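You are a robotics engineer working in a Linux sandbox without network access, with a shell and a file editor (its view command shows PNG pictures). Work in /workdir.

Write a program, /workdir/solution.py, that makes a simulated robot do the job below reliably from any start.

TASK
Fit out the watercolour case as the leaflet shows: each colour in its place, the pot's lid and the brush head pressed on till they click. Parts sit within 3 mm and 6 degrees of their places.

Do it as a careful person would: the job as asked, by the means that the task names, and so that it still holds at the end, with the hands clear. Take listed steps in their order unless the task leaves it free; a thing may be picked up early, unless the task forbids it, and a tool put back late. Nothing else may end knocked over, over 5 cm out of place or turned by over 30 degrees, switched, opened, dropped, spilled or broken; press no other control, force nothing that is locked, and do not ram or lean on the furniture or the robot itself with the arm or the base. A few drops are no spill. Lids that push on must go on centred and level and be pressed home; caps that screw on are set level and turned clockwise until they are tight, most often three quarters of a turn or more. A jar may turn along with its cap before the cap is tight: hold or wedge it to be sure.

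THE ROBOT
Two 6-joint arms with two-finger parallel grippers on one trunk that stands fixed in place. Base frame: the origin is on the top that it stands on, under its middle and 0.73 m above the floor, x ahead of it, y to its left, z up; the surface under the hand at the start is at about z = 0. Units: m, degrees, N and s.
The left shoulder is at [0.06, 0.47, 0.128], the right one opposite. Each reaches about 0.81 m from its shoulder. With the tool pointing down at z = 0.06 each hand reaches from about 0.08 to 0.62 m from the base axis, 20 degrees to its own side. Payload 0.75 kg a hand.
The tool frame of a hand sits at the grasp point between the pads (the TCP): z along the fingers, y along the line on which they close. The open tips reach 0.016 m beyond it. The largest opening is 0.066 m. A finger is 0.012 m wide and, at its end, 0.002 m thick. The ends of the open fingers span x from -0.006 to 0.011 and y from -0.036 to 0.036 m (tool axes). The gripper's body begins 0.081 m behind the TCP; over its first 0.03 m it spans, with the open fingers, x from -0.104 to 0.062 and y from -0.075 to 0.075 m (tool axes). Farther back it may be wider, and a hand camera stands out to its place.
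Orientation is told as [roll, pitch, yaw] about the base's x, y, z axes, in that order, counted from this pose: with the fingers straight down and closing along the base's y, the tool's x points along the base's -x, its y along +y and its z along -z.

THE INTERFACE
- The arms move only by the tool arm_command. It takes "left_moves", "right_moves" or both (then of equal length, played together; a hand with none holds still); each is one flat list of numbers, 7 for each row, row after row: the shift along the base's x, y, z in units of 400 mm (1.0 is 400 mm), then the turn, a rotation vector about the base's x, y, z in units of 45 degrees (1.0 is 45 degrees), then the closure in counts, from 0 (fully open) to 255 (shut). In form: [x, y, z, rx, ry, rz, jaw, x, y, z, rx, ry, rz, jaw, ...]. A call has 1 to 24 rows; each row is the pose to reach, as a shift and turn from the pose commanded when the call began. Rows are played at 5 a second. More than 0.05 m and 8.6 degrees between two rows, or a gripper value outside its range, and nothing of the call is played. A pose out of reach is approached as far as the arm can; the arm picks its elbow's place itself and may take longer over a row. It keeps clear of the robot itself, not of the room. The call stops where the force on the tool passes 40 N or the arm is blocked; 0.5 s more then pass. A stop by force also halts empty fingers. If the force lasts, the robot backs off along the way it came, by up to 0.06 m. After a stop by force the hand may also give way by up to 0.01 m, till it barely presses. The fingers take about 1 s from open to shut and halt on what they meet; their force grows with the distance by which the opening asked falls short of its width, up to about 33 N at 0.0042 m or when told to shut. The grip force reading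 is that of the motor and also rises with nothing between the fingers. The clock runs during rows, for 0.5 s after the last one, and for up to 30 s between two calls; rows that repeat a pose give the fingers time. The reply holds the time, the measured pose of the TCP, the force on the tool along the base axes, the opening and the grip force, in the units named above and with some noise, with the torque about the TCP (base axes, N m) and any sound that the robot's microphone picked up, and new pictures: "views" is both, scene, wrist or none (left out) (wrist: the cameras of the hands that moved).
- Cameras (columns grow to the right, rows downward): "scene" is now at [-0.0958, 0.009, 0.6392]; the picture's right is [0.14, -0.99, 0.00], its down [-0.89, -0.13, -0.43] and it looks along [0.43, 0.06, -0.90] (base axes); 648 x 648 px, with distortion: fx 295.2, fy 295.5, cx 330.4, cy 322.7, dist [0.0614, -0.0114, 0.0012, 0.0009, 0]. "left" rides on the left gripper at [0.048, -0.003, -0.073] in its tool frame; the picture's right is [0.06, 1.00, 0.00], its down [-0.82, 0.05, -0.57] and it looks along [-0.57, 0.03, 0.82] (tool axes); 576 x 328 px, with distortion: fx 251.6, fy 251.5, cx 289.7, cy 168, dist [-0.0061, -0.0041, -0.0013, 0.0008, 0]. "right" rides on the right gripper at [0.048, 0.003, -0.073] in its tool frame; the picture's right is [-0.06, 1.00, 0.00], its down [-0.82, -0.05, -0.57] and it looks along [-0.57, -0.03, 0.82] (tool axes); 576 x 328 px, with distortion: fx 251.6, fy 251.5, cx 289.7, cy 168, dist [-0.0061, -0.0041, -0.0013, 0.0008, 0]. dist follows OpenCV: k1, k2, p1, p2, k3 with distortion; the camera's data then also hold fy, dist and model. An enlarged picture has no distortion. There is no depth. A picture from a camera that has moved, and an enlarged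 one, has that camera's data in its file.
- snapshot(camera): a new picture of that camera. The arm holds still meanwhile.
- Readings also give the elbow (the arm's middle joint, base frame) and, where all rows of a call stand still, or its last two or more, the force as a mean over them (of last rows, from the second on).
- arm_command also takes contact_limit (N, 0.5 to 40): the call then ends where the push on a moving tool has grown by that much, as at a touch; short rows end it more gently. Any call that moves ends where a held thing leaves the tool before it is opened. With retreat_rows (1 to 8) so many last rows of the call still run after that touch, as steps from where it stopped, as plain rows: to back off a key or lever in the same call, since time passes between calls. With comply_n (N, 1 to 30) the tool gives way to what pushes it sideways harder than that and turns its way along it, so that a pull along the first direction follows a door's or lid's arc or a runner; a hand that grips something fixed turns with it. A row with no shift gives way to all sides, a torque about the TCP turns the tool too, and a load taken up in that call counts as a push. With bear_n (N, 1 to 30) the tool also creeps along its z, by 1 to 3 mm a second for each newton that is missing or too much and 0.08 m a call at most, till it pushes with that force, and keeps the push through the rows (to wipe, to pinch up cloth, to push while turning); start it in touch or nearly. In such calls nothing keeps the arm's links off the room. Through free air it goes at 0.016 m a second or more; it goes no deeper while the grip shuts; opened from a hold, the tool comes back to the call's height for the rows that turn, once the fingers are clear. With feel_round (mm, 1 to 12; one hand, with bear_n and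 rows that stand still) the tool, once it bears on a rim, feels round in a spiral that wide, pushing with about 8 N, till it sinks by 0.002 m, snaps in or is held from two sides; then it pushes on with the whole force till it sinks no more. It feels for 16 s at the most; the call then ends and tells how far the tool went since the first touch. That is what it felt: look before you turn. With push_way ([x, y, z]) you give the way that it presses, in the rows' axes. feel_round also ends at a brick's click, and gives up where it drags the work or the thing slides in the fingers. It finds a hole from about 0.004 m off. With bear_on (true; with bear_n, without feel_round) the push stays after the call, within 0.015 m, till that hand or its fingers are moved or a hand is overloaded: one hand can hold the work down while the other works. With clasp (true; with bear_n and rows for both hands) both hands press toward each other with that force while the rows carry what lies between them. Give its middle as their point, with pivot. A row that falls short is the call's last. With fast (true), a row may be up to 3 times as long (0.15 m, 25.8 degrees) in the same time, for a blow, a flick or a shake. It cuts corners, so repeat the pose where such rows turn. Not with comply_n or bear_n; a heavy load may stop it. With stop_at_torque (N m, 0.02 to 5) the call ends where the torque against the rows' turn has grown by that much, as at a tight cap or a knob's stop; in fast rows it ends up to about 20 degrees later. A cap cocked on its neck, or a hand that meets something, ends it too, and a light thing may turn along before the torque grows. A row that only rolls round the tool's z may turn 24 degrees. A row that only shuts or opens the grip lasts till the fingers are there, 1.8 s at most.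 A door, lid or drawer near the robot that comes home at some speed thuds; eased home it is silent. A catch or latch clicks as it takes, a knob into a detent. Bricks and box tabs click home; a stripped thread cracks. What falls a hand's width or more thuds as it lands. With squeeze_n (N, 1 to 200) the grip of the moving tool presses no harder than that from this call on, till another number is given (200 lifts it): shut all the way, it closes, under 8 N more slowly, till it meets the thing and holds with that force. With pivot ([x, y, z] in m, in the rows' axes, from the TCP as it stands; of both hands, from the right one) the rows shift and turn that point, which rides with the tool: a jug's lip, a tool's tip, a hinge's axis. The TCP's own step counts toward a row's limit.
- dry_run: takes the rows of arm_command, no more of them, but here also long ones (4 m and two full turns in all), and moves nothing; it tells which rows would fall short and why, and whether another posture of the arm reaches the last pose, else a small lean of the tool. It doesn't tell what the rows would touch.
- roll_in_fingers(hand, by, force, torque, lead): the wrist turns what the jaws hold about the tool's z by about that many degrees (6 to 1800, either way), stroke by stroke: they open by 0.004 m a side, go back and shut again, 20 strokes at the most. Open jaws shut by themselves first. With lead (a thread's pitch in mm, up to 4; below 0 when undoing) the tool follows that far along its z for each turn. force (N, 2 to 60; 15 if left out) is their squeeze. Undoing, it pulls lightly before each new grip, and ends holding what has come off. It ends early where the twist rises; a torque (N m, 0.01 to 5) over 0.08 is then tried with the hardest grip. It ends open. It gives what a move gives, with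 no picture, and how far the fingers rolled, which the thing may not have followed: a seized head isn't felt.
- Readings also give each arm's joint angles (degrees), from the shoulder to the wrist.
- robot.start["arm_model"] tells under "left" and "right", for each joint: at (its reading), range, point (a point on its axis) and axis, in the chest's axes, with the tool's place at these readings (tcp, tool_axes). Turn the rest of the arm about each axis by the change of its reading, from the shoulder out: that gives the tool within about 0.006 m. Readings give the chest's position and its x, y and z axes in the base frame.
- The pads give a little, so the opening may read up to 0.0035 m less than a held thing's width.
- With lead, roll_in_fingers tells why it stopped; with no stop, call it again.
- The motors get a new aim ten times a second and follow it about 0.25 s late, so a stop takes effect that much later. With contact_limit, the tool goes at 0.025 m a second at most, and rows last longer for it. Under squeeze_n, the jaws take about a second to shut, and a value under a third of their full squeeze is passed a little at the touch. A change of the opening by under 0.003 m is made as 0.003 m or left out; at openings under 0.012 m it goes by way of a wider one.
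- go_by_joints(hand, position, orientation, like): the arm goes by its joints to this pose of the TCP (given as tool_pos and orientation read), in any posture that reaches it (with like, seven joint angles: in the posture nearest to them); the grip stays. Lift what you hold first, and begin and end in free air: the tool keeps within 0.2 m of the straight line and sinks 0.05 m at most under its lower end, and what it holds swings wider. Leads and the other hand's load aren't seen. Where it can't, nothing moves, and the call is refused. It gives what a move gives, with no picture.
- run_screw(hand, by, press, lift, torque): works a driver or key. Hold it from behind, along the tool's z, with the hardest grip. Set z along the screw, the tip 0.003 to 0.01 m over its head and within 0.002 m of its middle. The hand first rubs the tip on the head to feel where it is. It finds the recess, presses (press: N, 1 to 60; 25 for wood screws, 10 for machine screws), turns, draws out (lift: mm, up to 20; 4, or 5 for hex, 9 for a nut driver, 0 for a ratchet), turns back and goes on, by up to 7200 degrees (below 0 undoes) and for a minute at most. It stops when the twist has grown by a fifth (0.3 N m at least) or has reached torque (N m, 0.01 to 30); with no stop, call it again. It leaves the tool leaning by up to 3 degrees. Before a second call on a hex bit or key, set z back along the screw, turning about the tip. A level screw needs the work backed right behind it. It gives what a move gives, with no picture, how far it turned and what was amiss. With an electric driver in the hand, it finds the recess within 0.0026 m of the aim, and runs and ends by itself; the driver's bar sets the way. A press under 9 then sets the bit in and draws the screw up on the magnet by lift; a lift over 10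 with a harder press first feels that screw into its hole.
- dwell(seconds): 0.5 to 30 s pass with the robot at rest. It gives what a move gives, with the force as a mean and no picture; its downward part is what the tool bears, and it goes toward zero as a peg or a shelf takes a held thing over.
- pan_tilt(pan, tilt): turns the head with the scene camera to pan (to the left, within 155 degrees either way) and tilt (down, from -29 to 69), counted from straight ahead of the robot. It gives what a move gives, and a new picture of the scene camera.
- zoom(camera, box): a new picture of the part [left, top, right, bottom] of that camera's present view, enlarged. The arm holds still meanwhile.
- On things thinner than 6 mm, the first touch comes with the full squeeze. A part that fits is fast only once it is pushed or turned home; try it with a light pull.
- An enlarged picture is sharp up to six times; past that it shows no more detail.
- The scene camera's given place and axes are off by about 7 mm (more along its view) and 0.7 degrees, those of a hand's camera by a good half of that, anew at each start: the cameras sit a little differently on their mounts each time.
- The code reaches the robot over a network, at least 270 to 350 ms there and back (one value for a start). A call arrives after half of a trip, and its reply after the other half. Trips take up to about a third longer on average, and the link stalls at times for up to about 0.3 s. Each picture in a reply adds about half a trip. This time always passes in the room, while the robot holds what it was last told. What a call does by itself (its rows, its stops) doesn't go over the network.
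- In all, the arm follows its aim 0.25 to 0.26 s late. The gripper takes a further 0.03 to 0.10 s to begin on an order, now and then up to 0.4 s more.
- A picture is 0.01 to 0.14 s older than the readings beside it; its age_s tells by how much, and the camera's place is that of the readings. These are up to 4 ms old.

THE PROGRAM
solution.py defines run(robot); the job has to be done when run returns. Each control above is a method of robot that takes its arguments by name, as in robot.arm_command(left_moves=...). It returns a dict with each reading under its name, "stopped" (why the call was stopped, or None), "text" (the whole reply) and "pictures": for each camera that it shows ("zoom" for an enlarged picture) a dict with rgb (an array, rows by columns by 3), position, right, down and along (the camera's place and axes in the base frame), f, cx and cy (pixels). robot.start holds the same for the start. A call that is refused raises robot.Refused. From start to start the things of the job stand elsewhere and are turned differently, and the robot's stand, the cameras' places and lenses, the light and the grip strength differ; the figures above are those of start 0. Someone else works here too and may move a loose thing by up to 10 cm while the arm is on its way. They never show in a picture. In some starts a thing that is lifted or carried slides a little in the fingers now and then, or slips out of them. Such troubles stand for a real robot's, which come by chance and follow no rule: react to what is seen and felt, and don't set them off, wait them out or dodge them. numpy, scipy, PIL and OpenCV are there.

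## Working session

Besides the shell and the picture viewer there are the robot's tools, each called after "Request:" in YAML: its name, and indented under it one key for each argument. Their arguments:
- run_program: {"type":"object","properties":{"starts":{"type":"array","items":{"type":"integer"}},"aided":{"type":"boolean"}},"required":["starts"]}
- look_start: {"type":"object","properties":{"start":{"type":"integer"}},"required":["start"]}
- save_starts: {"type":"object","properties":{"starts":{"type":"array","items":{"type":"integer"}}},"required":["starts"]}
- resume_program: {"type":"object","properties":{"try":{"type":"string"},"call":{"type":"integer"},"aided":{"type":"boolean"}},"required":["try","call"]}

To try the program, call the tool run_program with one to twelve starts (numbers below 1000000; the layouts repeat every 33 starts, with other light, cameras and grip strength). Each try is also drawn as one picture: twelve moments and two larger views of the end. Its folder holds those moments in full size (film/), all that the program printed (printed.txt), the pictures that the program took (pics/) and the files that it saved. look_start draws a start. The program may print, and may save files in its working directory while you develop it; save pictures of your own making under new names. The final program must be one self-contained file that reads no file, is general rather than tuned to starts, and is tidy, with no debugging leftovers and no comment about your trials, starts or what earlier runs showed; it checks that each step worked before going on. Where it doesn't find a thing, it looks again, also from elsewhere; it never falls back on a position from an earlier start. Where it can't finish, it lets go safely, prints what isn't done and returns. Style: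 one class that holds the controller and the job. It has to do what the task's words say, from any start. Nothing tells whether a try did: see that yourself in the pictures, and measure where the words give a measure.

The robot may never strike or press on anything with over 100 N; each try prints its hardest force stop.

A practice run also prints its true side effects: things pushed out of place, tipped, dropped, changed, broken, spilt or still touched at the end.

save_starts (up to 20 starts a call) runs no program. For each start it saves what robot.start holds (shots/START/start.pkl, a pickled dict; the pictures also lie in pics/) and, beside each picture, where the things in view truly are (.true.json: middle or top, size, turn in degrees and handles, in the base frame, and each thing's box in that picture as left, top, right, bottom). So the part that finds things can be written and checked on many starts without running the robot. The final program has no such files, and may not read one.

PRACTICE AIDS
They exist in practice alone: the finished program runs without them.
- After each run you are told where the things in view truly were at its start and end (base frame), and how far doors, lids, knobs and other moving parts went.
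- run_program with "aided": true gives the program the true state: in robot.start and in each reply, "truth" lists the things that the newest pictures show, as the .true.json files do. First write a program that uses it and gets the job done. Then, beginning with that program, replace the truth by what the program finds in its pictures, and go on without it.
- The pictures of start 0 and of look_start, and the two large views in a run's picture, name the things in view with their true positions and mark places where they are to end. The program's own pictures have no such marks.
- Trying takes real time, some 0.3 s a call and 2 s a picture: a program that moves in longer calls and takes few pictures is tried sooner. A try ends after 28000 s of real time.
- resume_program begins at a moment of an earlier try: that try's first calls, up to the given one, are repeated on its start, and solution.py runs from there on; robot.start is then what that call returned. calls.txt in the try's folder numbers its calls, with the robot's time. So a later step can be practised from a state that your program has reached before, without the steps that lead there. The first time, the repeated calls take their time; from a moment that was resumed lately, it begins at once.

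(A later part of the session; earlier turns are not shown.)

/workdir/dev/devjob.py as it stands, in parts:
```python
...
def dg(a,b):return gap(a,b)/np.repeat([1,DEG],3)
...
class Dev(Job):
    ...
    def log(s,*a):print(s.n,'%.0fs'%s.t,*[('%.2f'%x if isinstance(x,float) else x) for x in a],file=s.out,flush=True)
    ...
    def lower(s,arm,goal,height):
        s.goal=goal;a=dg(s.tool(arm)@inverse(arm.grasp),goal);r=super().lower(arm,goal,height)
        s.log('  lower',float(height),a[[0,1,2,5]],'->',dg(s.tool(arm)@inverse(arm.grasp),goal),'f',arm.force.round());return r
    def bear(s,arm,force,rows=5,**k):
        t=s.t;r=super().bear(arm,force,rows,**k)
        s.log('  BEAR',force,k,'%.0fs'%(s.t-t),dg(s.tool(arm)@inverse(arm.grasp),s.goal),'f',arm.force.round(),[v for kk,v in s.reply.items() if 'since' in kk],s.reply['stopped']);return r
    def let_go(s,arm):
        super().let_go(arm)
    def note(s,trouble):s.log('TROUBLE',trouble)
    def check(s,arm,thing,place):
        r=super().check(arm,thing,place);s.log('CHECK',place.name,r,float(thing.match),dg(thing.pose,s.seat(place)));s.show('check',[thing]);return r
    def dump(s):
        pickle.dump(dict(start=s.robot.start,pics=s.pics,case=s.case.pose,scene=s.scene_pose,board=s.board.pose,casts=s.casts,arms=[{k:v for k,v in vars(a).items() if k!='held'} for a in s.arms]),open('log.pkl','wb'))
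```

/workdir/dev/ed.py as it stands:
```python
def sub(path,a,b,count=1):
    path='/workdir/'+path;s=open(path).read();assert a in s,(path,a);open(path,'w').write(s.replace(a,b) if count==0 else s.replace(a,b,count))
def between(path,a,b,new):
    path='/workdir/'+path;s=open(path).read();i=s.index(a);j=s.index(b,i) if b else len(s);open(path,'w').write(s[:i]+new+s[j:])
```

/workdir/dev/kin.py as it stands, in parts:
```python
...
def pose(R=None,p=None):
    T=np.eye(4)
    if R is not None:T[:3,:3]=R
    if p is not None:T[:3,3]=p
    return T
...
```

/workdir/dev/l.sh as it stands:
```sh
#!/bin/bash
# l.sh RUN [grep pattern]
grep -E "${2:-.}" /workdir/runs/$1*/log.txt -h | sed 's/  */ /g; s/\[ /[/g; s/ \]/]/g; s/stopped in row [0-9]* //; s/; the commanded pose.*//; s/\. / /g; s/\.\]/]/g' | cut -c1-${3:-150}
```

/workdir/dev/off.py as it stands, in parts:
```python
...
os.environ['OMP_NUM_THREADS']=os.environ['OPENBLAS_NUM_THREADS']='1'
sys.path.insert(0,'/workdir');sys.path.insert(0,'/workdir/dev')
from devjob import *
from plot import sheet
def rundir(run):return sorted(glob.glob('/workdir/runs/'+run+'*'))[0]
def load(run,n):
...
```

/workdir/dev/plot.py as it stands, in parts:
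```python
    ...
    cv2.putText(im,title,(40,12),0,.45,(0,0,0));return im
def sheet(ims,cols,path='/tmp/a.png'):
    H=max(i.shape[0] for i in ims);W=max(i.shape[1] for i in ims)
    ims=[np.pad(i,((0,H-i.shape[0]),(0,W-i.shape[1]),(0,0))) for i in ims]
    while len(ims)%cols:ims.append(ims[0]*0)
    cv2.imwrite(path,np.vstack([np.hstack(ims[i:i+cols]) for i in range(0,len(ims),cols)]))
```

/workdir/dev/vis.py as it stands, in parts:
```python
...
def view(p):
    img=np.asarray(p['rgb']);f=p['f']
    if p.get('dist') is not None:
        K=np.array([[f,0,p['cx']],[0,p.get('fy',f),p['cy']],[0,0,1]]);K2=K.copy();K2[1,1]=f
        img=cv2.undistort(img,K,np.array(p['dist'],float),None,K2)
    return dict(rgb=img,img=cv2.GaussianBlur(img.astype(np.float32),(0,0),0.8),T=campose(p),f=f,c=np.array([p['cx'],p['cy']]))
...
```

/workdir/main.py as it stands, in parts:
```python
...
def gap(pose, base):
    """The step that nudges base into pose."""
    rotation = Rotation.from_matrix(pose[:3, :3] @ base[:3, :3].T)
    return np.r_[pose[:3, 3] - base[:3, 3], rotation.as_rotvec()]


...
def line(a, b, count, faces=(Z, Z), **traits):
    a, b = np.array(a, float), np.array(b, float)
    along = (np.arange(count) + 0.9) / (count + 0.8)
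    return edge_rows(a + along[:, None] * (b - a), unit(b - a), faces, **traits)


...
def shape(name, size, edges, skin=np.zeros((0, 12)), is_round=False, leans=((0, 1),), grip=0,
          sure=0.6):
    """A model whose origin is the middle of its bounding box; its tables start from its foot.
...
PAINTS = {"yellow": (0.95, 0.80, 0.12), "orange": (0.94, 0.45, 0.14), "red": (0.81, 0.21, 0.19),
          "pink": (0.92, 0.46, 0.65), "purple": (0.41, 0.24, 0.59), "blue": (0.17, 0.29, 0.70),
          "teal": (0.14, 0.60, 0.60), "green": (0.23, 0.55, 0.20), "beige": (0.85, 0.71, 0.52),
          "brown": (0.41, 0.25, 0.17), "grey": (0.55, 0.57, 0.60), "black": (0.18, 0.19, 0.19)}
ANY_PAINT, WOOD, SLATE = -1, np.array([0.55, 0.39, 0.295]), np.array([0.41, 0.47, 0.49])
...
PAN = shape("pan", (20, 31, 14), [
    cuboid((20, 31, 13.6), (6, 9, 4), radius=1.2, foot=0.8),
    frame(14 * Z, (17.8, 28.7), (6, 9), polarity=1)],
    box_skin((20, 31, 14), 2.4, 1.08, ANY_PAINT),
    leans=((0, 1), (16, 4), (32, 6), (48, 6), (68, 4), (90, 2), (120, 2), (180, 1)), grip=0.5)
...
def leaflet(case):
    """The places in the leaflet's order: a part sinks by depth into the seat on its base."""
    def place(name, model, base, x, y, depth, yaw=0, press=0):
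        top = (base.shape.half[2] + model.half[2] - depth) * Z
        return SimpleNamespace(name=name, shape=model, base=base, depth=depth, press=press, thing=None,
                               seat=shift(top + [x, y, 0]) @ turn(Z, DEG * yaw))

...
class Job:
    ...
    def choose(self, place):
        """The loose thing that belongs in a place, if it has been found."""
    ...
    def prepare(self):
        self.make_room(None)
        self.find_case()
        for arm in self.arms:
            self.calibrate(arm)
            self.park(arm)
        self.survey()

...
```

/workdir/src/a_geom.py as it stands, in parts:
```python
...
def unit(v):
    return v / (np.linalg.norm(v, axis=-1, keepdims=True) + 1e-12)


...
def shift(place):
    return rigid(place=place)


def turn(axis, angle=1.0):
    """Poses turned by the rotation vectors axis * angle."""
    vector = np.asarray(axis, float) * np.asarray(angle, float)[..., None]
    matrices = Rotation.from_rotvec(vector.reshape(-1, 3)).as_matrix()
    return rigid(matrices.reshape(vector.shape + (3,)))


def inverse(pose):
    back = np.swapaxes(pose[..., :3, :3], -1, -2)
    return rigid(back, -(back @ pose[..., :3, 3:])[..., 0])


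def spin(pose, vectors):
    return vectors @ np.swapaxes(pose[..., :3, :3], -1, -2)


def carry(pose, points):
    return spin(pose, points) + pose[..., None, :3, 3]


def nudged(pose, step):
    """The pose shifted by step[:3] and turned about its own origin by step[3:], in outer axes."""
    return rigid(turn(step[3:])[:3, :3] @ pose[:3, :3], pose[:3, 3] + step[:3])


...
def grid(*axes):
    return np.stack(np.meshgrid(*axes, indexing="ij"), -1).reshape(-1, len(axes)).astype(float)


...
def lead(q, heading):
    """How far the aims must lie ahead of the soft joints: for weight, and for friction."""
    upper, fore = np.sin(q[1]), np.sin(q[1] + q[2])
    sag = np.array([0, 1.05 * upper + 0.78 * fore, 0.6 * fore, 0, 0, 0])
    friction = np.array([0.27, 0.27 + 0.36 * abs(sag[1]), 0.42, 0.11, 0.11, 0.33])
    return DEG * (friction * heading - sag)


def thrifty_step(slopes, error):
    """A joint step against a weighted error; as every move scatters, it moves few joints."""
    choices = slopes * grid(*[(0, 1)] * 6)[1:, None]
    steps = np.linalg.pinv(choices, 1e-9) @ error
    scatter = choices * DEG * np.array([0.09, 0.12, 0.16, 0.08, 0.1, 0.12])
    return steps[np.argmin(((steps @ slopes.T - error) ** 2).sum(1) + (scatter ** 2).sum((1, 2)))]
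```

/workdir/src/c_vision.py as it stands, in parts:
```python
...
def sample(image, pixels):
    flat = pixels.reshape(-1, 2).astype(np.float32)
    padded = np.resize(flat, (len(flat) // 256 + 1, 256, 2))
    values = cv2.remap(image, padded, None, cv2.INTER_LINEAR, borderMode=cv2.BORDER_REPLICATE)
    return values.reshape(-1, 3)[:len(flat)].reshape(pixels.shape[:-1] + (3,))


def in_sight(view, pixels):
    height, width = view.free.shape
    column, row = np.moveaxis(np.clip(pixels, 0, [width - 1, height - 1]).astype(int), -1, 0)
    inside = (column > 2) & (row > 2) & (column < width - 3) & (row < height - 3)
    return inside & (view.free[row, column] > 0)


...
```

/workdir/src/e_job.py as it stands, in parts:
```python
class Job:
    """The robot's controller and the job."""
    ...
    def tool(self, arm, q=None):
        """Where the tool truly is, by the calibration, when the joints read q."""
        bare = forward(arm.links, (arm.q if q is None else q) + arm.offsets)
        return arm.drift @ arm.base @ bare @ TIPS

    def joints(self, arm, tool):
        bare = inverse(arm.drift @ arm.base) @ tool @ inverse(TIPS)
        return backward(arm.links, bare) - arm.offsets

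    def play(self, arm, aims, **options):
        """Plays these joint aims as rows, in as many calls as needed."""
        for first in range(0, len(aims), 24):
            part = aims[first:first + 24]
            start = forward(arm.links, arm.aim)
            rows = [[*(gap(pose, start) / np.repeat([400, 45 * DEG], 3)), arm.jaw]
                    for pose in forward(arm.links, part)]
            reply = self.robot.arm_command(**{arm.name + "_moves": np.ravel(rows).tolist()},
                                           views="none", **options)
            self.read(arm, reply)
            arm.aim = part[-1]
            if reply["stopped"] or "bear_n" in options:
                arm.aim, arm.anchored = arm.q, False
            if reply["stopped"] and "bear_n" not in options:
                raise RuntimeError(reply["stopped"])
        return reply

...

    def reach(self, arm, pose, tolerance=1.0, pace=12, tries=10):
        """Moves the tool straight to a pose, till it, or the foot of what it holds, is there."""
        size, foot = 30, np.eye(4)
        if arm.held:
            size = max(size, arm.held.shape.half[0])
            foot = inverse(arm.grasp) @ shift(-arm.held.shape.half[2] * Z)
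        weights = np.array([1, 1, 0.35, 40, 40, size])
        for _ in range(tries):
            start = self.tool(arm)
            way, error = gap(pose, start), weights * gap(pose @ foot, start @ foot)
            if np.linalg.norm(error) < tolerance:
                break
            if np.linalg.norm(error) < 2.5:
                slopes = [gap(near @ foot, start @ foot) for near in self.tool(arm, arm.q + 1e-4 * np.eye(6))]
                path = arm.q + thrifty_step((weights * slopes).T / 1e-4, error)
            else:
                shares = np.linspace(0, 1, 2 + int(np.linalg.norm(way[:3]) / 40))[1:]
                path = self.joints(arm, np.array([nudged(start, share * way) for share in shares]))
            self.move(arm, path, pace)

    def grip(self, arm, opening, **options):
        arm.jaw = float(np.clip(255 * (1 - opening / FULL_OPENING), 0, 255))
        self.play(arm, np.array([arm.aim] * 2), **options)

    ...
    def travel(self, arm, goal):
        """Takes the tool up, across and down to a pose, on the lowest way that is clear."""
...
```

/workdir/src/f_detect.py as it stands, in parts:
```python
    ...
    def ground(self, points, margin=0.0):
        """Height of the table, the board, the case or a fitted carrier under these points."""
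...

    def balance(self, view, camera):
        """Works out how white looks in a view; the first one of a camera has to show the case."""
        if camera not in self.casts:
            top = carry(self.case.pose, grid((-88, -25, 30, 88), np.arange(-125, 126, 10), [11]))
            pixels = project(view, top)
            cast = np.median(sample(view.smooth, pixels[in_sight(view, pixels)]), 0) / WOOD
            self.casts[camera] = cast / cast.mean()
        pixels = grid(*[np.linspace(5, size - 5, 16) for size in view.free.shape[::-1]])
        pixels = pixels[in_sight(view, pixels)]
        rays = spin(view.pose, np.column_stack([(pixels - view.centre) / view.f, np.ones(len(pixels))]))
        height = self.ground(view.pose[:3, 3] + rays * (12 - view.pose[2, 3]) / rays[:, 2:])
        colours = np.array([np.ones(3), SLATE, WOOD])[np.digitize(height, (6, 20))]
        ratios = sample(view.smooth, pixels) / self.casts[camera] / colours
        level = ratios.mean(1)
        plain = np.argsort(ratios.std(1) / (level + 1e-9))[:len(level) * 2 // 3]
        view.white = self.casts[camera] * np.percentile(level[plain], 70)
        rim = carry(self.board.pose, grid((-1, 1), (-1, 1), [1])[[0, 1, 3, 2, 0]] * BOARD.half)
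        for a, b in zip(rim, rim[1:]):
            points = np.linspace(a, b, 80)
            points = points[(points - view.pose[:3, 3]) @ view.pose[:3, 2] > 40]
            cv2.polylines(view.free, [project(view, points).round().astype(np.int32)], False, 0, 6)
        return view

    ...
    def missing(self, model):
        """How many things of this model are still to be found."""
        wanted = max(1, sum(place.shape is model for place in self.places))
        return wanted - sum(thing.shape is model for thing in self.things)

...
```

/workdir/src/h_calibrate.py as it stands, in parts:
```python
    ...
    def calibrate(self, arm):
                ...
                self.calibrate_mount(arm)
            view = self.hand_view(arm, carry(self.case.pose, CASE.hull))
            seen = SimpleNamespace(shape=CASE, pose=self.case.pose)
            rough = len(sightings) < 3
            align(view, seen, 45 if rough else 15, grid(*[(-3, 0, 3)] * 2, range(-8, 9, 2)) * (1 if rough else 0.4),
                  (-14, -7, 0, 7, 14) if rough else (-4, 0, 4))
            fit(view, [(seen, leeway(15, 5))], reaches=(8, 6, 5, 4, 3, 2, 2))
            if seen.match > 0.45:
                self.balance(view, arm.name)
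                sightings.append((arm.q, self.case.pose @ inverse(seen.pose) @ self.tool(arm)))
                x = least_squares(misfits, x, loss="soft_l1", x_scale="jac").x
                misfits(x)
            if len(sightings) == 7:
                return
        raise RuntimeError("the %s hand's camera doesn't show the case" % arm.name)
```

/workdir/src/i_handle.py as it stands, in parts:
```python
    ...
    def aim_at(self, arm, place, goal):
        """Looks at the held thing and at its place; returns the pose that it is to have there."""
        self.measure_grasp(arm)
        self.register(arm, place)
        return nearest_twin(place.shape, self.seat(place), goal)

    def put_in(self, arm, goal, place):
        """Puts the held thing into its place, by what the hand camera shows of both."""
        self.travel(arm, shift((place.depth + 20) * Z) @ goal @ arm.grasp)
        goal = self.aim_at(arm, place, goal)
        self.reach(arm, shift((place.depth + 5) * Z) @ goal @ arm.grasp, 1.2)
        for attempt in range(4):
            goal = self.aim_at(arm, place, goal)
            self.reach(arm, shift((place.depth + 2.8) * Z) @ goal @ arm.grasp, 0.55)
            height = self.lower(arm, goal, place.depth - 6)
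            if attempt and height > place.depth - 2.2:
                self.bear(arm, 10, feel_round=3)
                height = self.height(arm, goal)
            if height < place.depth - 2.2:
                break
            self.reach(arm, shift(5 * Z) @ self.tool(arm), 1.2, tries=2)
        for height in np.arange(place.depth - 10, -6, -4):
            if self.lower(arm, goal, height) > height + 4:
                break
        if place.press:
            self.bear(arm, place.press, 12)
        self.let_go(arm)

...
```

```bash
cd /workdir && cat > /tmp/e.py <<'EOF'
import sys;sys.path.insert(0,'/workdir/dev')
from ed import *
between('src/f_detect.py','    def balance(','        rim = carry(self.board','''    def balance(self, view, camera):
        """Works out how white looks in a view, from the table, the board and the case."""
        eye, pixels = view.pose[:3, 3], grid(*[np.linspace(5, size - 5, 20) for size in view.free.shape[::-1]])
        pixels = pixels[in_sight(view, pixels)]
        rays = spin(view.pose, np.column_stack([(pixels - view.centre) / view.f, np.ones(len(pixels))]))
        low, high = (eye + rays * (level - eye[2]) / rays[:, 2:] for level in (12, 36))
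        height = np.where(self.ground(high) > 20, self.ground(high), self.ground(low))
        colours = np.array([np.ones(3), SLATE, WOOD, np.ones(3)])[np.digitize(height, (6, 20, 38))]
        ratios = sample(view.smooth, pixels) / colours + 1e-3
        cast = self.casts.setdefault(camera, np.median(ratios / ratios.mean(1, keepdims=True), 0))
        level = ratios.mean(1)
        plain = np.argsort((ratios / cast).std(1) / level)[:len(level) * 2 // 3]
        view.white = cast * np.percentile(level[plain], 70)
''')
sub('src/h_calibrate.py','''                self.balance(view, arm.name)
                sightings.append((arm.q, self.case.pose @ inverse(seen.pose) @ self.tool(arm)))
''','''                view.pose = self.case.pose @ inverse(seen.pose) @ view.pose
                self.balance(view, arm.name)
                sightings.append((arm.q, view.pose @ inverse(arm.mount)))
''')
between('src/e_job.py','    def reach(','    def grip(','''    def reach(self, arm, pose, tolerance=1.0, pace=12, tries=10, upright=0.7):
        """Moves the tool straight to a pose, till it, or the foot of what it holds, is there.

        An error along the arc of the shoulder counts by the share upright.
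        """
        size, foot = 30, np.eye(4)
        if arm.held:
            size = max(size, arm.held.shape.half[0])
            foot = inverse(arm.grasp) @ shift(-arm.held.shape.half[2] * Z)
        weights = np.diag([1, 1, upright, 0.6 * size, 0.6 * size, 0.8 * size])
        for _ in range(tries):
            start, nearby = self.tool(arm), self.tool(arm, arm.q + 1e-4 * np.eye(6))
            slopes = np.array([gap(near @ foot, start @ foot) for near in nearby]).T / 1e-4
            weights[:2, 2] = -slopes[:2, 1] / slopes[2, 1]
            way, error = gap(pose, start), weights @ gap(pose @ foot, start @ foot)
            if np.linalg.norm(error) < tolerance:
                break
            if np.linalg.norm(error) < 2.5:
                path = arm.q + thrifty_step(weights @ slopes, error)
            else:
                shares = np.linspace(0, 1, 2 + int(np.linalg.norm(way[:3]) / 40))[1:]
                path = self.joints(arm, np.array([nudged(start, share * way) for share in shares]))
            self.move(arm, path, pace)

    def swung(self, arm, q, rise):
        """Joint angles that raise the tool by the shoulder alone, which scatters least sideways."""
        lever = np.linalg.norm((self.tool(arm, q)[:3, 3] - arm.links.shoulder)[:2])
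        return q - np.eye(6)[1] * rise / lever

''')
sub('src/e_job.py','arm.aim, arm.anchored = arm.q, False','arm.aim, arm.anchored = arm.q + lead(arm.q, 0) + arm.bias, False')
between('src/i_handle.py','    def put_in(','    def check(','''    def plunge(self, arm, goal, depth):
        """Lines the held thing up over the rim of its seat and dips it; tells whether it went in."""
        rim = self.joints(arm, shift(depth * Z) @ goal @ arm.grasp)
        self.reach(arm, self.tool(arm, self.swung(arm, rim, 3)), 0.45, tries=14, upright=0.25)
        self.move(arm, self.swung(arm, arm.q, depth - 5 - self.height(arm, goal)), 2.5, free=False)
        return self.height(arm, goal) < depth - 2.2

    def put_in(self, arm, goal, place):
        """Puts the held thing into its place, by what the hand camera shows of both."""
        self.travel(arm, shift((place.depth + 20) * Z) @ goal @ arm.grasp)
        goal = self.aim_at(arm, place, goal)
        self.reach(arm, shift((place.depth + 5) * Z) @ goal @ arm.grasp, 1.5)
        for attempt in range(6):
            goal = self.aim_at(arm, place, goal)
            if self.plunge(arm, goal, place.depth):
                break
            if attempt > 1:
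                self.bear(arm, 10, feel_round=3)
                if self.height(arm, goal) < place.depth - 2.2:
                    break
            self.move(arm, self.swung(arm, arm.q, 4), 2.5, free=False)
        for height in np.arange(place.depth - 7, -5, -4):
            if self.height(arm, goal) < 0.8 or self.lower(arm, goal, height) > height + 4:
                break
        if place.press:
            self.bear(arm, place.press, 12)
        self.let_go(arm)

''')
sub('dev/devjob.py','''    def bear(s''','''    def play(s,arm,aims,**k):
        q0,a0=arm.q,arm.aim
        try:return super().play(arm,aims,**k)
        finally:r=s.reply;s.pics.append(dict(arm=arm.name,q0=q0,a0=a0,aim=aims[-1],q=arm.q,bias=arm.bias,anchored=arm.anchored,f=r[arm.name+'_contact_force'],mf=r.get(arm.name+'_mean force'),m=r[arm.name+'_moment'],held=bool(arm.held),k=k,t=s.t,stopped=r['stopped'],rows=len(aims)))
    def move(s,arm,path,pace=40,free=True):
        s.before=s.tool(arm),arm.q;s.moves=getattr(s,'moves',0)+1;super().move(arm,path,pace,free)
    def plunge(s,arm,goal,depth):
        s.goal=goal;s.moves=0;r=super().plunge(arm,goal,depth);T,q=s.before;h=(T@inverse(arm.grasp)-goal)[2,3]
        s.cross=s.tool(arm,s.swung(arm,q,depth-h))@inverse(arm.grasp)
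        s.log('  plunge',r,s.moves,'h %.1f'%(h-depth),dg(s.cross,shift(depth*Z)@goal)[[0,1,3,4,5]].round(1),'->',dg(s.tool(arm)@inverse(arm.grasp),goal)[:3].round(1),'f',arm.force.round());return r
    def bear(s''')
sub('dev/devjob.py',"    def note(s,trouble):s.log('TROUBLE',trouble)","""    def note(s,trouble):
        s.log('TROUBLE',trouble);s.troubles=getattr(s,'troubles',0)+1
        if s.troubles>getattr(s,'limit',6):raise KeyError('too many troubles')""")
EOF
python /tmp/e.py && ./build.sh && cat > dev/exp1.py <<'EOF'
from devjob import *
class Exp(Dev):
    def put_in(s,arm,goal,place):
        if place.shape is not PAN:return super().put_in(arm,goal,place)
        s.travel(arm,shift((place.depth+20)*Z)@goal@arm.grasp);goal=s.aim_at(arm,place,goal)
        s.reach(arm,shift((place.depth+5)*Z)@goal@arm.grasp,1.5)
        for i in range(16):
            if i%2==0:goal=s.aim_at(arm,place,goal)
            off=np.r_[s.random.uniform(-1.3,1.3,2),0]
            r=s.plunge(arm,shift(off)@goal,place.depth)
            s.log('DATA',arm.name,int(r),*dg(s.cross,goal)[:2],*s.tool(arm)[:2,0],*unit(s.tool(arm)[:2,3]-arm.links.shoulder[:2]),*dg(s.tool(arm)@inverse(arm.grasp),goal)[:3])
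            s.move(arm,s.swung(arm,arm.q,place.depth+3.5-s.height(arm,goal)),2.5,free=False)
        goal=s.aim_at(arm,place,goal)
        if not s.plunge(arm,shift(1.7*turn(Z,s.random.uniform(0,7))[:3,0])@goal,place.depth):
            s.goal=goal;s.bear(arm,10,feel_round=3)
            s.play(arm,np.array([arm.aim]*3));s.log('still',dg(s.tool(arm)@inverse(arm.grasp),goal),arm.force)
            if s.height(arm,goal)>2.3:
                s.move(arm,s.swung(arm,arm.q,4),2.5,free=False);return super().put_in(arm,goal,place)
        s.let_go(arm)
def run(robot):
    J=Exp(robot);J.limit=3
    try:
        J.prepare();J.prepare=lambda:None;J.places=[J.places[i] for i in(0,2,4,7)];J.missing=lambda m:0 if 0 else Job.missing(SimpleNamespace(places=leaflet(J.case),things=J.things),m)
        J.choose=lambda place:(max([t for t in J.things if t.shape is PAN],key=lambda t:t.paints[list(PAINTS).index(place.name)]) if place.shape is PAN else Job.choose(J,place))
        J.run()
    finally:J.dump()
EOF
cat > solution.py <<'EOF'
import sys
sys.path.insert(0,'/workdir');sys.path.insert(0,'/workdir/dev')
from exp1 import run
EOF
```

```text
(no output)
```

Request:
run_program:
  starts: [1,3,5]
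  aided: true

```text
start 1: the program ran to its end; ended at 1248 s after 774 calls; force stops 0; side effects: none; picture: runs/024_start1/film.png
truly, at the start (base frame, m): pan carrier middle [0.471, -0.199, 0.018], turned 82.0 degrees; pan carrier middle [0.405, -0.183, 0.018], turned -90.0 degrees; yellow paint pan middle [0.34, 0.5, 0.015], turned -145.0 degrees; orange paint pan middle [0.205, 0.328, 0.019], turned 159.0 degrees; red paint pan middle [0.539, 0.415, 0.007], turned 172.0 degrees; pink paint pan middle [0.242, 0.513, 0.007], turned 30.0 degrees; purple paint pan middle [0.389, 0.467, 0.019], turned 173.0 degrees; blue paint pan middle [0.389, 0.349, 0.019], turned -96.0 degrees; teal paint pan middle [0.221, 0.396, 0.019], turned 170.0 degrees; green paint pan middle [0.291, 0.453, 0.019], turned 76.0 degrees; beige paint pan middle [0.324, 0.26, 0.019], turned 42.0 degrees; brown paint pan middle [0.435, 0.471, 0.019], turned 10.0 degrees; grey paint pan middle [0.49, 0.406, 0.019], turned 25.0 degrees; black paint pan middle [0.163, 0.222, 0.007], turned 93.0 degrees; mixing dish middle [0.32, -0.135, 0.021], turned -169.0 degrees; blotting block middle [0.206, 0.141, 0.023], turned -31.0 degrees
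truly, at the end (base frame, m): pan carrier middle [0.471, -0.199, 0.018], turned 82.0 degrees; pan carrier middle [0.418, 0.119, 0.039], turned -90.0 degrees; yellow paint pan middle [0.418, 0.184, 0.047], turned 90.0 degrees; orange paint pan middle [0.205, 0.328, 0.019], turned 159.0 degrees; red paint pan middle [0.418, 0.132, 0.047], turned 90.0 degrees; pink paint pan middle [0.242, 0.513, 0.007], turned 30.0 degrees; purple paint pan middle [0.389, 0.467, 0.019], turned 173.0 degrees; blue paint pan middle [0.418, 0.054, 0.047], turned 90.0 degrees; teal paint pan middle [0.221, 0.396, 0.019], turned 170.0 degrees; green paint pan middle [0.291, 0.453, 0.019], turned 76.0 degrees; beige paint pan middle [0.324, 0.26, 0.019], turned 42.0 degrees; brown paint pan middle [0.435, 0.471, 0.019], turned 10.0 degrees; grey paint pan middle [0.49, 0.406, 0.019], turned 25.0 degrees; black paint pan middle [0.163, 0.222, 0.007], turned 93.0 degrees; mixing dish middle [0.32, -0.135, 0.021], turned -169.0 degrees; blotting block middle [0.206, 0.141, 0.023], turned -31.0 degrees

start 3: the program ran to its end; ended at 1810 s after 1111 calls; force stops 0; side effects: none; picture: runs/024_start3/film.png
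truly, at the start (base frame, m): pan carrier middle [0.531, -0.268, 0.017], turned -27.0 degrees; pan carrier middle [0.405, -0.233, 0.018], turned -90.0 degrees; yellow paint pan middle [0.504, 0.097, 0.019], turned 173.0 degrees; orange paint pan middle [0.336, 0.353, 0.019], turned 82.0 degrees; red paint pan middle [0.204, 0.212, 0.019], turned -15.0 degrees; pink paint pan middle [0.261, 0.308, 0.019], turned -131.0 degrees; purple paint pan middle [0.22, 0.261, 0.019], turned -113.0 degrees; blue paint pan middle [0.544, 0.35, 0.007], turned -2.0 degrees; teal paint pan middle [0.219, 0.441, 0.019], turned -10.0 degrees; green paint pan middle [0.164, 0.338, 0.007], turned -161.0 degrees; beige paint pan middle [0.487, 0.201, 0.019], turned 95.0 degrees; brown paint pan middle [0.547, 0.274, 0.007], turned -96.0 degrees; grey paint pan middle [0.363, 0.212, 0.019], turned -133.0 degrees; black paint pan middle [0.27, 0.228, 0.019], turned 176.0 degrees; mixing dish middle [0.211, -0.002, 0.021], turned 158.0 degrees; blotting block middle [0.18, -0.285, 0.017], turned -74.0 degrees
truly, at the end (base frame, m): pan carrier middle [0.531, -0.268, 0.017], turned -27.0 degrees; pan carrier middle [0.416, 0.072, 0.039], turned 91.0 degrees; yellow paint pan middle [0.415, 0.137, 0.047], turned 91.0 degrees; orange paint pan middle [0.336, 0.353, 0.019], turned 82.0 degrees; red paint pan middle [0.416, 0.085, 0.047], turned -89.0 degrees; pink paint pan middle [0.261, 0.308, 0.019], turned -131.0 degrees; purple paint pan middle [0.22, 0.261, 0.019], turned -113.0 degrees; blue paint pan middle [0.417, 0.007, 0.047], turned -89.0 degrees; teal paint pan middle [0.219, 0.441, 0.019], turned -10.0 degrees; green paint pan middle [0.164, 0.338, 0.007], turned -161.0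 degrees; beige paint pan middle [0.487, 0.201, 0.019], turned 95.0 degrees; brown paint pan middle [0.547, 0.274, 0.007], turned -96.0 degrees; grey paint pan middle [0.363, 0.212, 0.019], turned -133.0 degrees; black paint pan middle [0.27, 0.228, 0.019], turned 176.0 degrees; mixing dish middle [0.211, -0.002, 0.021], turned 158.0 degrees; blotting block middle [0.18, -0.285, 0.016], turned -75.0 degrees

start 5: the program ran to its end; ended at 2684 s after 1256 calls; force stops 0; side effects: none; picture: runs/024_start5/film.png
truly, at the start (base frame, m): pan carrier middle [0.475, -0.133, 0.018], turned -90.0 degrees; pan carrier middle [0.405, -0.133, 0.018], turned -90.0 degrees; yellow paint pan middle [0.321, 0.549, 0.015], turned 42.0 degrees; orange paint pan middle [0.179, 0.524, 0.007], turned 116.0 degrees; red paint pan middle [0.535, 0.302, 0.016], turned 98.0 degrees; pink paint pan middle [0.26, 0.396, 0.019], turned -31.0 degrees; purple paint pan middle [0.426, 0.558, 0.012], turned -162.0 degrees; blue paint pan middle [0.514, 0.562, 0.01], turned 134.0 degrees; teal paint pan middle [0.514, 0.48, 0.019], turned -79.0 degrees; green paint pan middle [0.429, 0.337, 0.019], turned -18.0 degrees; beige paint pan middle [0.161, 0.289, 0.007], turned -109.0 degrees; brown paint pan middle [0.16, 0.203, 0.007], turned -55.0 degrees; grey paint pan middle [0.418, 0.472, 0.019], turned 96.0 degrees; black paint pan middle [0.313, 0.46, 0.019], turned -9.0 degrees; mixing dish middle [0.156, -0.065, 0.009], turned -51.0 degrees; blotting block middle [0.327, -0.121, 0.023], turned -157.0 degrees
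truly, at the end (base frame, m): pan carrier middle [0.475, -0.133, 0.018], turned -90.0 degrees; pan carrier middle [0.418, 0.17, 0.039], turned -90.0 degrees; yellow paint pan middle [0.417, 0.235, 0.047], turned -90.0 degrees; orange paint pan middle [0.179, 0.524, 0.007], turned 116.0 degrees; red paint pan middle [0.535, 0.302, 0.016], turned 98.0 degrees; pink paint pan middle [0.26, 0.396, 0.019], turned -31.0 degrees; purple paint pan middle [0.426, 0.56, 0.012], turned -163.0 degrees; blue paint pan middle [0.417, 0.105, 0.047], turned -91.0 degrees; teal paint pan middle [0.514, 0.48, 0.019], turned -79.0 degrees; green paint pan middle [0.429, 0.337, 0.019], turned -18.0 degrees; beige paint pan middle [0.161, 0.289, 0.007], turned -109.0 degrees; brown paint pan middle [0.16, 0.203, 0.007], turned -55.0 degrees; grey paint pan middle [0.418, 0.472, 0.019], turned 96.0 degrees; black paint pan middle [0.313, 0.46, 0.019], turned -9.0 degrees; mixing dish middle [0.156, -0.065, 0.009], turned -51.0 degrees; blotting block middle [0.327, -0.121, 0.023], turned -157.0 degrees
```

```bash
cd /workdir; dev/l.sh 024 "==|TROUBLE|BEAR|still|CHECK|STOP|survey" 135; cat > dev/an1.py <<'EOF'
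from off import *
import matplotlib;matplotlib.use('Agg');import matplotlib.pyplot as plt
F=sorted(glob.glob('/workdir/runs/'+sys.argv[1]+'*/log.txt'))
fig,ax=plt.subplots(2,len(F),figsize=(4*len(F),8))
for i,f in enumerate(F):
    D=np.array([[float(x) for x in l.split()[4:]] for l in open(f) if 'DATA' in l])
    for row,(a,b) in enumerate(((1,2),(7,8))):
        ax[row,i].scatter(D[:,a],D[:,b],c=np.where(D[:,0]>0,'g','r'));ax[row,i].set_xlim(-3,3);ax[row,i].set_ylim(-3,3);ax[row,i].grid()
    for d in D[::16]:ax[0,i].arrow(0,0,*d[3:5]*2.5,color='b',head_width=.1);ax[0,i].arrow(0,0,*d[5:7]*2,color='k',head_width=.1)
plt.tight_layout();plt.savefig('/tmp/a.png',dpi=80)
EOF
cd dev; python an1.py 024 || echo fail
```

```text
16 109s survey [('stand', 0.55), ('pan', 0.65), ('pan', 0.64)] missing []
16 109s == plan far carrier right stage 8.27 lean [0 0] [408 -191 18] [168 -5 6]
18 177s == plan far carrier left final 2.29 lean [0 0] [168 -4 6] [427 112 35]
27 287s BEAR 10 {'feel_round': 3} 17s [-1.32 0.55 1.94 -0.66 -1.07 0.12] f [-0 1 10] [[-0.0005, 0.0002, -0.0015]] None
29 297s CHECK far carrier True 0.74 [-0.38 0.64 0.85 -0.16 -0.39 0.05]
29 297s == plan yellow left final 2.92 lean [27 8] [351 492 16] [427 178 44]
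50 617s BEAR 10 {'feel_round': 3} 17s [1.2 -0.59 -2.09 0.06 -0.25 0.01] f [-1 1 10] [[0.0023, -0.0011, -0.0053]] None
50 618s still [1.2 -0.69 -2.08 0.06 -0.26 -0.09] [0.12 0.62 8.86]
52 626s CHECK yellow True 0.78 [0.14 -0.44 -1.33 -0.27 -1.52 -0.05]
52 626s == plan red left final 1.75 lean [0 0] [548 405 7] [427 126 44]
75 889s CHECK red True 0.82 [-0.31 0.43 -0.3 -0.49 0.06 0.05]
75 889s == plan blue left final 2.38 lean [8 7] [398 341 19] [426 48 44]
96 1219s BEAR 10 {'feel_round': 3} 18s [2.48 -3.88 3.35 0.55 0.71 1.02] f [-2 2 10] [[0.0003, -0.0008, -0.0013]] None
96 1221s still [2.5 -4.09 3.47 0.54 0.61 1.03] [0.58 0.1 11.17]
102 1242s CHECK blue True 0.86 [-0.1 -0.35 -0.43 0 -0.24 -0.35]
16 110s survey [('stand', 0.51), ('handle', 0.57), ('pan', 0.66)] missing []
16 110s == plan far carrier right stage 11.59 lean [15 15] [406 -234 18] [131 120 6]
18 182s == plan far carrier left final 2.71 lean [1 0] [131 121 6] [419 70 35]
27 305s STOPPED (left hand): it sank and bears again, or is held from two sides
27 305s BEAR 10 {'feel_round': 3} 8s [1.33 1.31 -0.97 0.82 0.89 0.42] f [-2 2 10] [[0.0017, 0.0022, -0.0059]] (left hand): it sank and 
29 312s CHECK far carrier True 0.75 [0.57 0.28 1.49 0.03 0.21 -0.08]
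29 312s == plan yellow left final 2.71 lean [8 7] [502 97 19] [419 135 44]
50 589s BEAR 10 {'feel_round': 3} 17s [0.97 -1.42 3.65 0.02 0.25 0.49] f [1 -0 10] [[0.0007, -0.0008, -0.0001]] None
50 591s still [0.95 -1.45 3.65 -0.08 0.25 0.38] [1.96 -0.54 9.92]
58 670s BEAR 10 {'feel_round': 3} 17s [-3.3 1.52 0.34 -0.77 -1.12 0.53] f [2 -0 10] [[-0.003, 0.0023, -0.004]] None
60 678s CHECK yellow False 0.82 [-2.97 0.11 -0.16 -1.58 -0.27 0.19]
60 678s == plan yellow left final 2.15 lean [2 0] [414 137 44] [417 137 44]
81 972s STOPPED (left hand): it sank and bears again, or is held from two sides
81 972s BEAR 10 {'feel_round': 3} 6s [-1.71 1.62 -0.37 -0.77 -0.47 0.02] f [0 -0 9] [[-0.0025, 0.0011, -0.0051]] (left hand): it sank a
81 973s still [-1.24 1.37 -0.36 -0.85 -0.67 -0.09] [4.22 -3.91 2.88]
83 979s CHECK yellow True 0.82 [0.41 0.26 -0.16 -0.51 -0.49 0.02]
83 979s == plan red left final 1.98 lean [0 0] [201 210 19] [419 84 44]
104 1292s BEAR 10 {'feel_round': 3} 17s [1.64 -2.81 3.44 -0.09 -0.19 -0.74] f [-0 0 10] [[0.0011, -0.0006, -0.0005]] None
104 1293s still [1.64 -3.03 3.43 -0.08 -0.18 -0.93] [-6.64 5.7 9.7]
112 1385s STOPPED (left hand): it sank and bears again, or is held from two sides
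112 1385s BEAR 10 {'feel_round': 3} 11s [-0.99 2.83 -1.1 -0.05 -0.47 -0.1] f [1 0 10] [[-0.0018, 0.0038, -0.0055]] (left hand): it sank
114 1392s CHECK red True 0.86 [0.17 -0.39 -1.08 -0.54 0.89 -0.06]
114 1392s == plan blue left final 3.42 lean [15 15] [540 350 7] [419 5 44]
135 1730s BEAR 10 {'feel_round': 3} 18s [0.56 -3.9 3.82 -2.06 -1.27 -0.78] f [0 -1 10] [[0.0009, 0.0, -0.0004]] None
135 1731s still [-0.4 -3.45 3.9 -1.97 -1.07 -0.83] [3.5 -3.94 8.9]
143 1797s STOPPED (left hand): it sank and bears again, or is held from two sides
143 1797s BEAR 10 {'feel_round': 3} 4s [-1.91 1.38 -0.74 -0.12 -0.41 -0.21] f [2 -2 9] [[-0.0033, 0.003, -0.0052]] (left hand): it sank
145 1804s CHECK blue True 0.77 [0.09 0.29 -0.21 -0.34 -0.19 -0.15]
57 554s survey [('stand', 0.59), ('pan', 0.65), ('pan', 0.63), ('pan', 0.63)] missing ['pan']
57 554s == plan far carrier right stage 9.94 lean [8 8] [396 -132 18] [137 91 6]
59 596s == plan far carrier left final 1.99 lean [1 0] [138 94 6] [411 173 35]
68 686s CHECK far carrier True 0.74 [0.33 -0.74 0.9 -0.04 -0.21 0.09]
68 686s == plan yellow left final 3.13 lean [29 7] [309 549 17] [411 237 44]
89 1013s BEAR 10 {'feel_round': 3} 18s [0.55 -0.47 -1.81 -0.08 0.27 0.63] f [-1 1 10] [[0.0014, -0.0004, -0.0045]] None
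89 1014s still [0.65 -0.48 -1.91 -0.08 0.26 0.73] [-6.74 5.33 11.96]
91 1023s CHECK yellow True 0.79 [0.23 -0.32 -0.97 0.27 -1.24 0.03]
91 1023s == plan red left final 10.49 lean [52 37] [507 564 10] [411 186 44]
92 1038s TROUBLE the pan is not where it was
133 1482s survey [('pan', 0.66), ('stand', 0.59), ('pan', 0.65), ('pan', 0.62)] missing ['pan']
133 1482s == plan red left final 10.49 lean [52 37] [508 565 10] [411 186 44]
134 1502s == plan red left final 2.24 lean [17 7] [414 559 14] [411 186 44]
135 1512s == plan red left final 5.87 lean [23 22] [168 525 7] [411 186 44]
136 1519s == plan red left final 1.43 lean [0 0] [503 482 19] [411 186 44]
137 1526s == plan red left final 1.49 lean [0 0] [407 474 19] [411 186 44]
138 1530s == plan blue left final 10.71 lean [36 52] [504 568 9] [412 108 44]
159 1863s STOPPED (left hand): it sank and bears again, or is held from two sides
159 1863s BEAR 10 {'feel_round': 3} 18s [0.82 -3.37 -0.84 -2.04 0.15 0.93] f [-0 1 10] [[-0.0008, -0.0016, -0.0038]] (left hand): it sa
159 1864s still [0.92 -3.37 -0.74 -2.04 0.15 0.93] [-1.11 0.88 1.97]
161 1870s CHECK blue False 0.67 [-0.43 -2.64 -1.61 -4.14 -0.14 1.29]
161 1870s == plan blue left final 3.36 lean [4 0] [410 105 43] [411 108 44]
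162 1877s TROUBLE the pan is not where it was
202 2270s survey [('pan', 0.66), ('stand', 0.58), ('pan', 0.66)] missing ['pan']
202 2270s == plan blue left final 1.80 lean [0 0] [405 106 49] [411 108 44]
223 2645s BEAR 10 {'feel_round': 3} 18s [0.63 -3.28 2.62 -0.49 0.9 -0.24] f [0 1 10] [[0.0001, -0.0005, -0.0014]] None
223 2646s still [0.77 -3.51 2.6 -0.59 0.8 -0.34] [3.39 -2.15 13.25]
229 2677s CHECK blue True 0.80 [-0.24 0.16 -0.4 0.13 0.14 -0.78]
failTraceback (most recent call last):
  File "/workdir/dev/an1.py", line 2, in <module>
    import matplotlib;matplotlib.use('Agg');import matplotlib.pyplot as plt
    ^^^^^^^^^^^^^^^^^
ModuleNotFoundError: No module named 'matplotlib'
```

```bash
cd /workdir/dev && cat > an1.py <<'EOF'
from off import *
F=sorted(glob.glob('/workdir/runs/'+sys.argv[1]+'*/log.txt'))
ims=[]
for row,(a,b) in enumerate(((1,2),(7,8))):
  for f in F:
    D=np.array([[float(x) for x in l.split()[4:]] for l in open(f) if 'DATA' in l])
    im=np.full((360,360,3),255,np.uint8);P=lambda x,y:(int(180+x*55),int(180-y*55))
    for k in range(-3,4):cv2.line(im,P(k,-3),P(k,3),(200,200,200));cv2.line(im,P(-3,k),P(3,k),(200,200,200))
    for d in D[::16]:cv2.arrowedLine(im,P(0,0),P(*d[3:5]*2.8),(255,150,0));cv2.arrowedLine(im,P(0,0),P(*d[5:7]*2.4),(0,0,0))
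    for d in D:cv2.circle(im,P(d[a],d[b]),4,(0,170,0) if d[0] else (0,0,255),-1)
    ims.append(im)
sheet(ims,len(F))
EOF
python an1.py 024; ls -la --time-style=full-iso ../runs/024_start*/dbg/0{01,16,17,18,30,50}.pkl ../runs/024*/log.pkl | awk '{print $7,$9}'; head -5 ../runs/024_start1/calls.txt; ls ../runs/024_start1 ../runs/024_start1/pics | head -20
```

```text
03:27:31.813854723 ../runs/024_start1/dbg/001.pkl
03:28:16.287063346 ../runs/024_start1/dbg/016.pkl
03:29:05.355974054 ../runs/024_start1/dbg/017.pkl
03:29:17.871250603 ../runs/024_start1/dbg/018.pkl
03:31:19.079507938 ../runs/024_start1/dbg/030.pkl
03:34:45.810661171 ../runs/024_start1/dbg/050.pkl
03:42:19.653897168 ../runs/024_start1/log.pkl
03:27:33.497492775 ../runs/024_start3/dbg/001.pkl
03:28:20.041857029 ../runs/024_start3/dbg/016.pkl
03:29:13.483774816 ../runs/024_start3/dbg/017.pkl
03:29:26.697464986 ../runs/024_start3/dbg/018.pkl
03:31:22.978243517 ../runs/024_start3/dbg/030.pkl
03:35:16.040447986 ../runs/024_start3/dbg/050.pkl
03:48:36.289915173 ../runs/024_start3/log.pkl
03:27:33.637802414 ../runs/024_start5/dbg/001.pkl
03:28:20.596805688 ../runs/024_start5/dbg/016.pkl
03:29:22.436036296 ../runs/024_start5/dbg/017.pkl
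03:29:29.427911684 ../runs/024_start5/dbg/018.pkl
03:31:13.637742149 ../runs/024_start5/dbg/030.pkl
03:33:39.348431724 ../runs/024_start5/dbg/050.pkl
03:57:20.361940227 ../runs/024_start5/log.pkl
1 3.2 s arm_command
2 8.6 s arm_command
3 9.9 s pan_tilt
4 10.4 s zoom
5 10.9 s zoom
../runs/024_start1:
calls.txt
dbg
film
film.png
log.pkl
log.txt
pics
printed.txt
solution.py

../runs/024_start1/pics:
000_left.json
000_left.png
000_right.json
000_right.png
000_scene.json
000_scene.png
004_scene.json
004_scene.png
```

View /tmp/a.png

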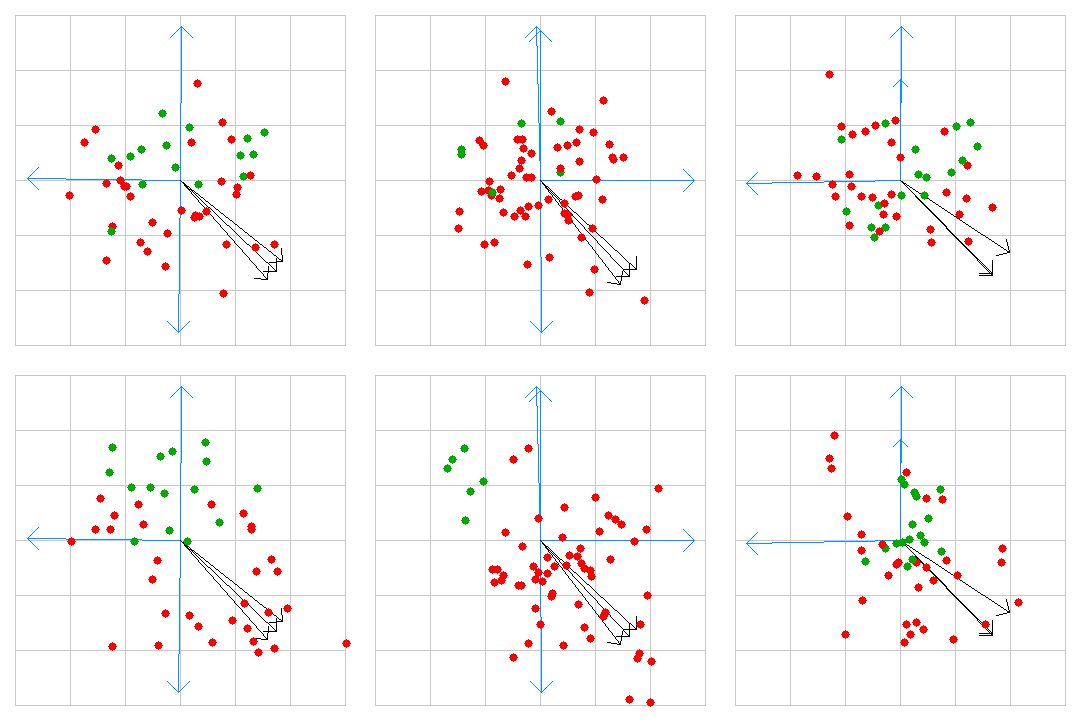

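```bash
cd /workdir && dev/l.sh 024_start3 "plunge|reg|grasp" 125 | sed -n 20,75p
```

```text
35 371s grasp 0.77 [-0.2 -0.06 0.3 -0.03 -0.42 -0.03]
36 371s reg 0.27 0.40 [2.42 0.25 2.62 0.09 -0 0.04] base [0.05 0.25 -0.03]
36 377s plunge False 3 h 3.7 [0.2 0.2 -0.3 0.1 -0.3] -> [0.1 -0 4.3] f [-4 4 4]
36 387s plunge False 5 h 2.5 [0.1 0.3 -0.1 0.2 -0.1] -> [0.2 0.1 4.3] f [-5 4 4]
37 388s grasp 0.80 [-0.11 -0.01 0.12 0.01 -0.43 0.02]
38 388s reg 0.28 0.38 [2.42 0.41 2.5 0.14 0.03 0.12] base [-0.47 -0 0.15]
38 396s plunge False 4 h 3.8 [0.1 0.2 0.3 0.5 -0.1] -> [0.8 -0.1 4.2] f [-4 4 5]
38 409s plunge False 7 h 2.2 [0.3 0.1 0.2 0.3 -0.1] -> [1 -0.7 4.4] f [-6 4 5]
39 411s grasp 0.76 [0.4 0.14 -0.49 -0.04 1.19 -0.08]
40 411s reg 0.27 0.39 [2.08 0.43 2.19 0.05 0.01 0.11] base [-0.1 -0.37 0.02]
40 434s plunge False 15 h 2.4 [0 0.4 -0.9 0.5 -0] -> [0.7 -0.6 4.5] f [-4 4 6]
40 458s plunge False 15 h 3.5 [-0.2 0.5 -1 0.9 0.3] -> [-0.1 -0.1 4.6] f [-4 3 7]
41 460s grasp 0.75 [0.01 0 -0.03 -0.04 -0.02 -0.04]
42 460s reg 0.27 0.40 [2.14 0.48 2.09 -0.06 0.03 0.06] base [-0.08 0.05 0.02]
42 484s plunge False 15 h 3.6 [-0.2 -0.4 1.2 -1.4 -0.1] -> [-0.3 -1 4.6] f [-5 4 6]
42 508s plunge False 15 h 4.1 [-0.2 -0.6 1.4 -1.1 -0.2] -> [0.6 -0.6 4.4] f [-0 1 5]
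43 509s grasp 0.79 [-0.46 -0.15 0.57 -0.02 -1.32 0.04]
44 509s reg 0.26 0.43 [2.3 0.36 2.13 -0.08 0.1 0.11] base [-0.4 -0 0.16]
44 519s plunge False 5 h 3.4 [0.3 -0 0.1 -0.1 -0] -> [0.5 -0.4 3.7] f [-3 3 7]
44 528s plunge False 5 h 3.6 [-0 -0 -0.4 0.2 0.1] -> [1 -0.3 4.1] f [0 0 5]
45 530s grasp 0.78 [0.01 -0.04 0.04 0.01 0.23 0.05]
46 530s reg 0.27 0.41 [2.3 0.24 2.35 0.12 -0.03 0.07] base [-0.15 0.32 0.02]
46 538s plunge False 4 h 3.6 [-0.1 0.3 -0.3 0.1 -0.4] -> [-0.4 0.6 4.1] f [-6 5 6]
46 544s plunge False 2 h 4.3 [-0.2 0 -0.3 0.2 -0.1] -> [-0.1 -0.1 4] f [-4 4 6]
47 545s grasp 0.75 [0.08 0.03 -0.14 -0 0.07 0.01]
48 545s reg 0.27 0.42 [2.13 0.23 2.57 0.17 -0 0.1] base [-0.09 0.21 -0]
48 554s plunge False 5 h 4.0 [0.1 -0.1 -0.1 0.7 -0] -> [1.1 -0.4 4.2] f [-4 4 5]
48 560s plunge False 2 h 2.7 [-0.1 -0 0.1 0.6 0.1] -> [0.3 -0.6 4.3] f [-5 4 4]
49 562s grasp 0.79 [-0.08 -0 0.12 -0.02 -0.1 0.01]
50 562s reg 0.28 0.44 [2.22 0.19 2.14 0.17 -0.05 0.12] base [0.06 0.08 -0.01]
50 572s plunge False 6 h 4.1 [0.2 -0.2 0.5 0.7 -0.1] -> [1.9 -1.1 3.5] f [-2 2 6]
51 595s grasp 0.66 [0.02 0.03 -0.03 -0.05 0.04 0.03]
52 595s reg 0.15 0.31 [0.79 0.18 -0.67 0.03 0.02 -0.06] base [-0.26 0.04 0.16]
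53 604s grasp 0.78 [-0.05 0.01 0.05 0.01 -0.19 -0.07]
54 604s reg 0.17 0.40 [0.6 -0.11 -0.98 0 -0.06 0.01] base [-0.03 0.02 0.05]
54 620s plunge False 10 h 3.0 [0.2 0.2 -0 -0.1 -0.1] -> [0.6 -0.1 4.6] f [-6 6 6]
55 622s grasp 0.77 [0.04 0 -0.06 -0 0.07 -0.03]
56 622s reg 0.18 0.44 [0.54 0.19 -1.2 -0 -0.03 -0.04] base [0.03 0.06 0.07]
56 628s plunge False 3 h 3.4 [0 -0 -0.1 -0.1 0.2] -> [-0.6 -0.5 4.5] f [-4 4 4]
57 630s grasp 0.72 [0.03 -0.01 -0.03 -0.02 0.11 0.01]
58 630s reg 0.16 0.43 [0.88 0.19 -1.29 -0.03 0.04 -0.07] base [0.12 0.01 0]
58 653s plunge False 15 h 2.5 [-1.6 0.3 0.5 0.1 0.1] -> [-0.5 -0.4 4.3] f [-3 3 7]
59 678s reg 0.18 0.48 [2.18 0.86 -0.87 -0.05 0.09 -0.22] base [-0.41 0.38 0.15]
62 704s grasp 0.79 [-0.58 0.01 2.72 -0.05 -2.4 0.11]
63 704s reg 0.17 0.60 [1.01 -1.49 -0.57 0.07 0 0.06] base [-0.15 -0.17 0.18]
64 707s grasp 0.72 [-0.07 0.04 0.14 -0.04 -0.02 0.1]
65 707s reg 0.29 0.62 [2.07 -1.65 -1.44 -0.16 -0.34 -0.3] base [0.96 -0.14 -0.31]
65 713s plunge False 3 h 3.7 [0.1 0.3 -0.2 0.1 -0.1] -> [0.6 -0.2 4.7] f [-4 4 6]
65 719s plunge False 2 h 3.0 [-0.4 0.2 0 -0.3 0.1] -> [-0.1 0 4.6] f [-5 5 5]
66 720s grasp 0.73 [0.01 -0 -0.03 -0.01 -0.06 -0]
67 720s reg 0.36 0.65 [2.68 -2.04 -1.31 -0.23 -0.36 -0.52] base [0.28 -0.16 -0.13]
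67 744s plunge False 15 h 2.7 [-0.7 0.5 -0.2 0.2 -0.1] -> [-0.4 0 4.9] f [-5 4 4]
67 748s plunge True 1 h 4.3 [0 0 -0.2 0.1 -0.1] -> [-0.4 0.6 1.5] f [-0 1 1]
68 750s grasp 0.72 [-0.03 0.01 0.07 0.02 0.03 -0.08]
69 750s reg 0.42 0.66 [2.95 -2.08 -1.07 -0.18 -0.17 -0.62] base [-0.18 -0.22 -0.08]
69 762s plunge True 7 h 2.2 [-0.2 -0.1 -0.2 0.3 -0] -> [-0.1 0.2 0.1] f [-2 3 2]
```

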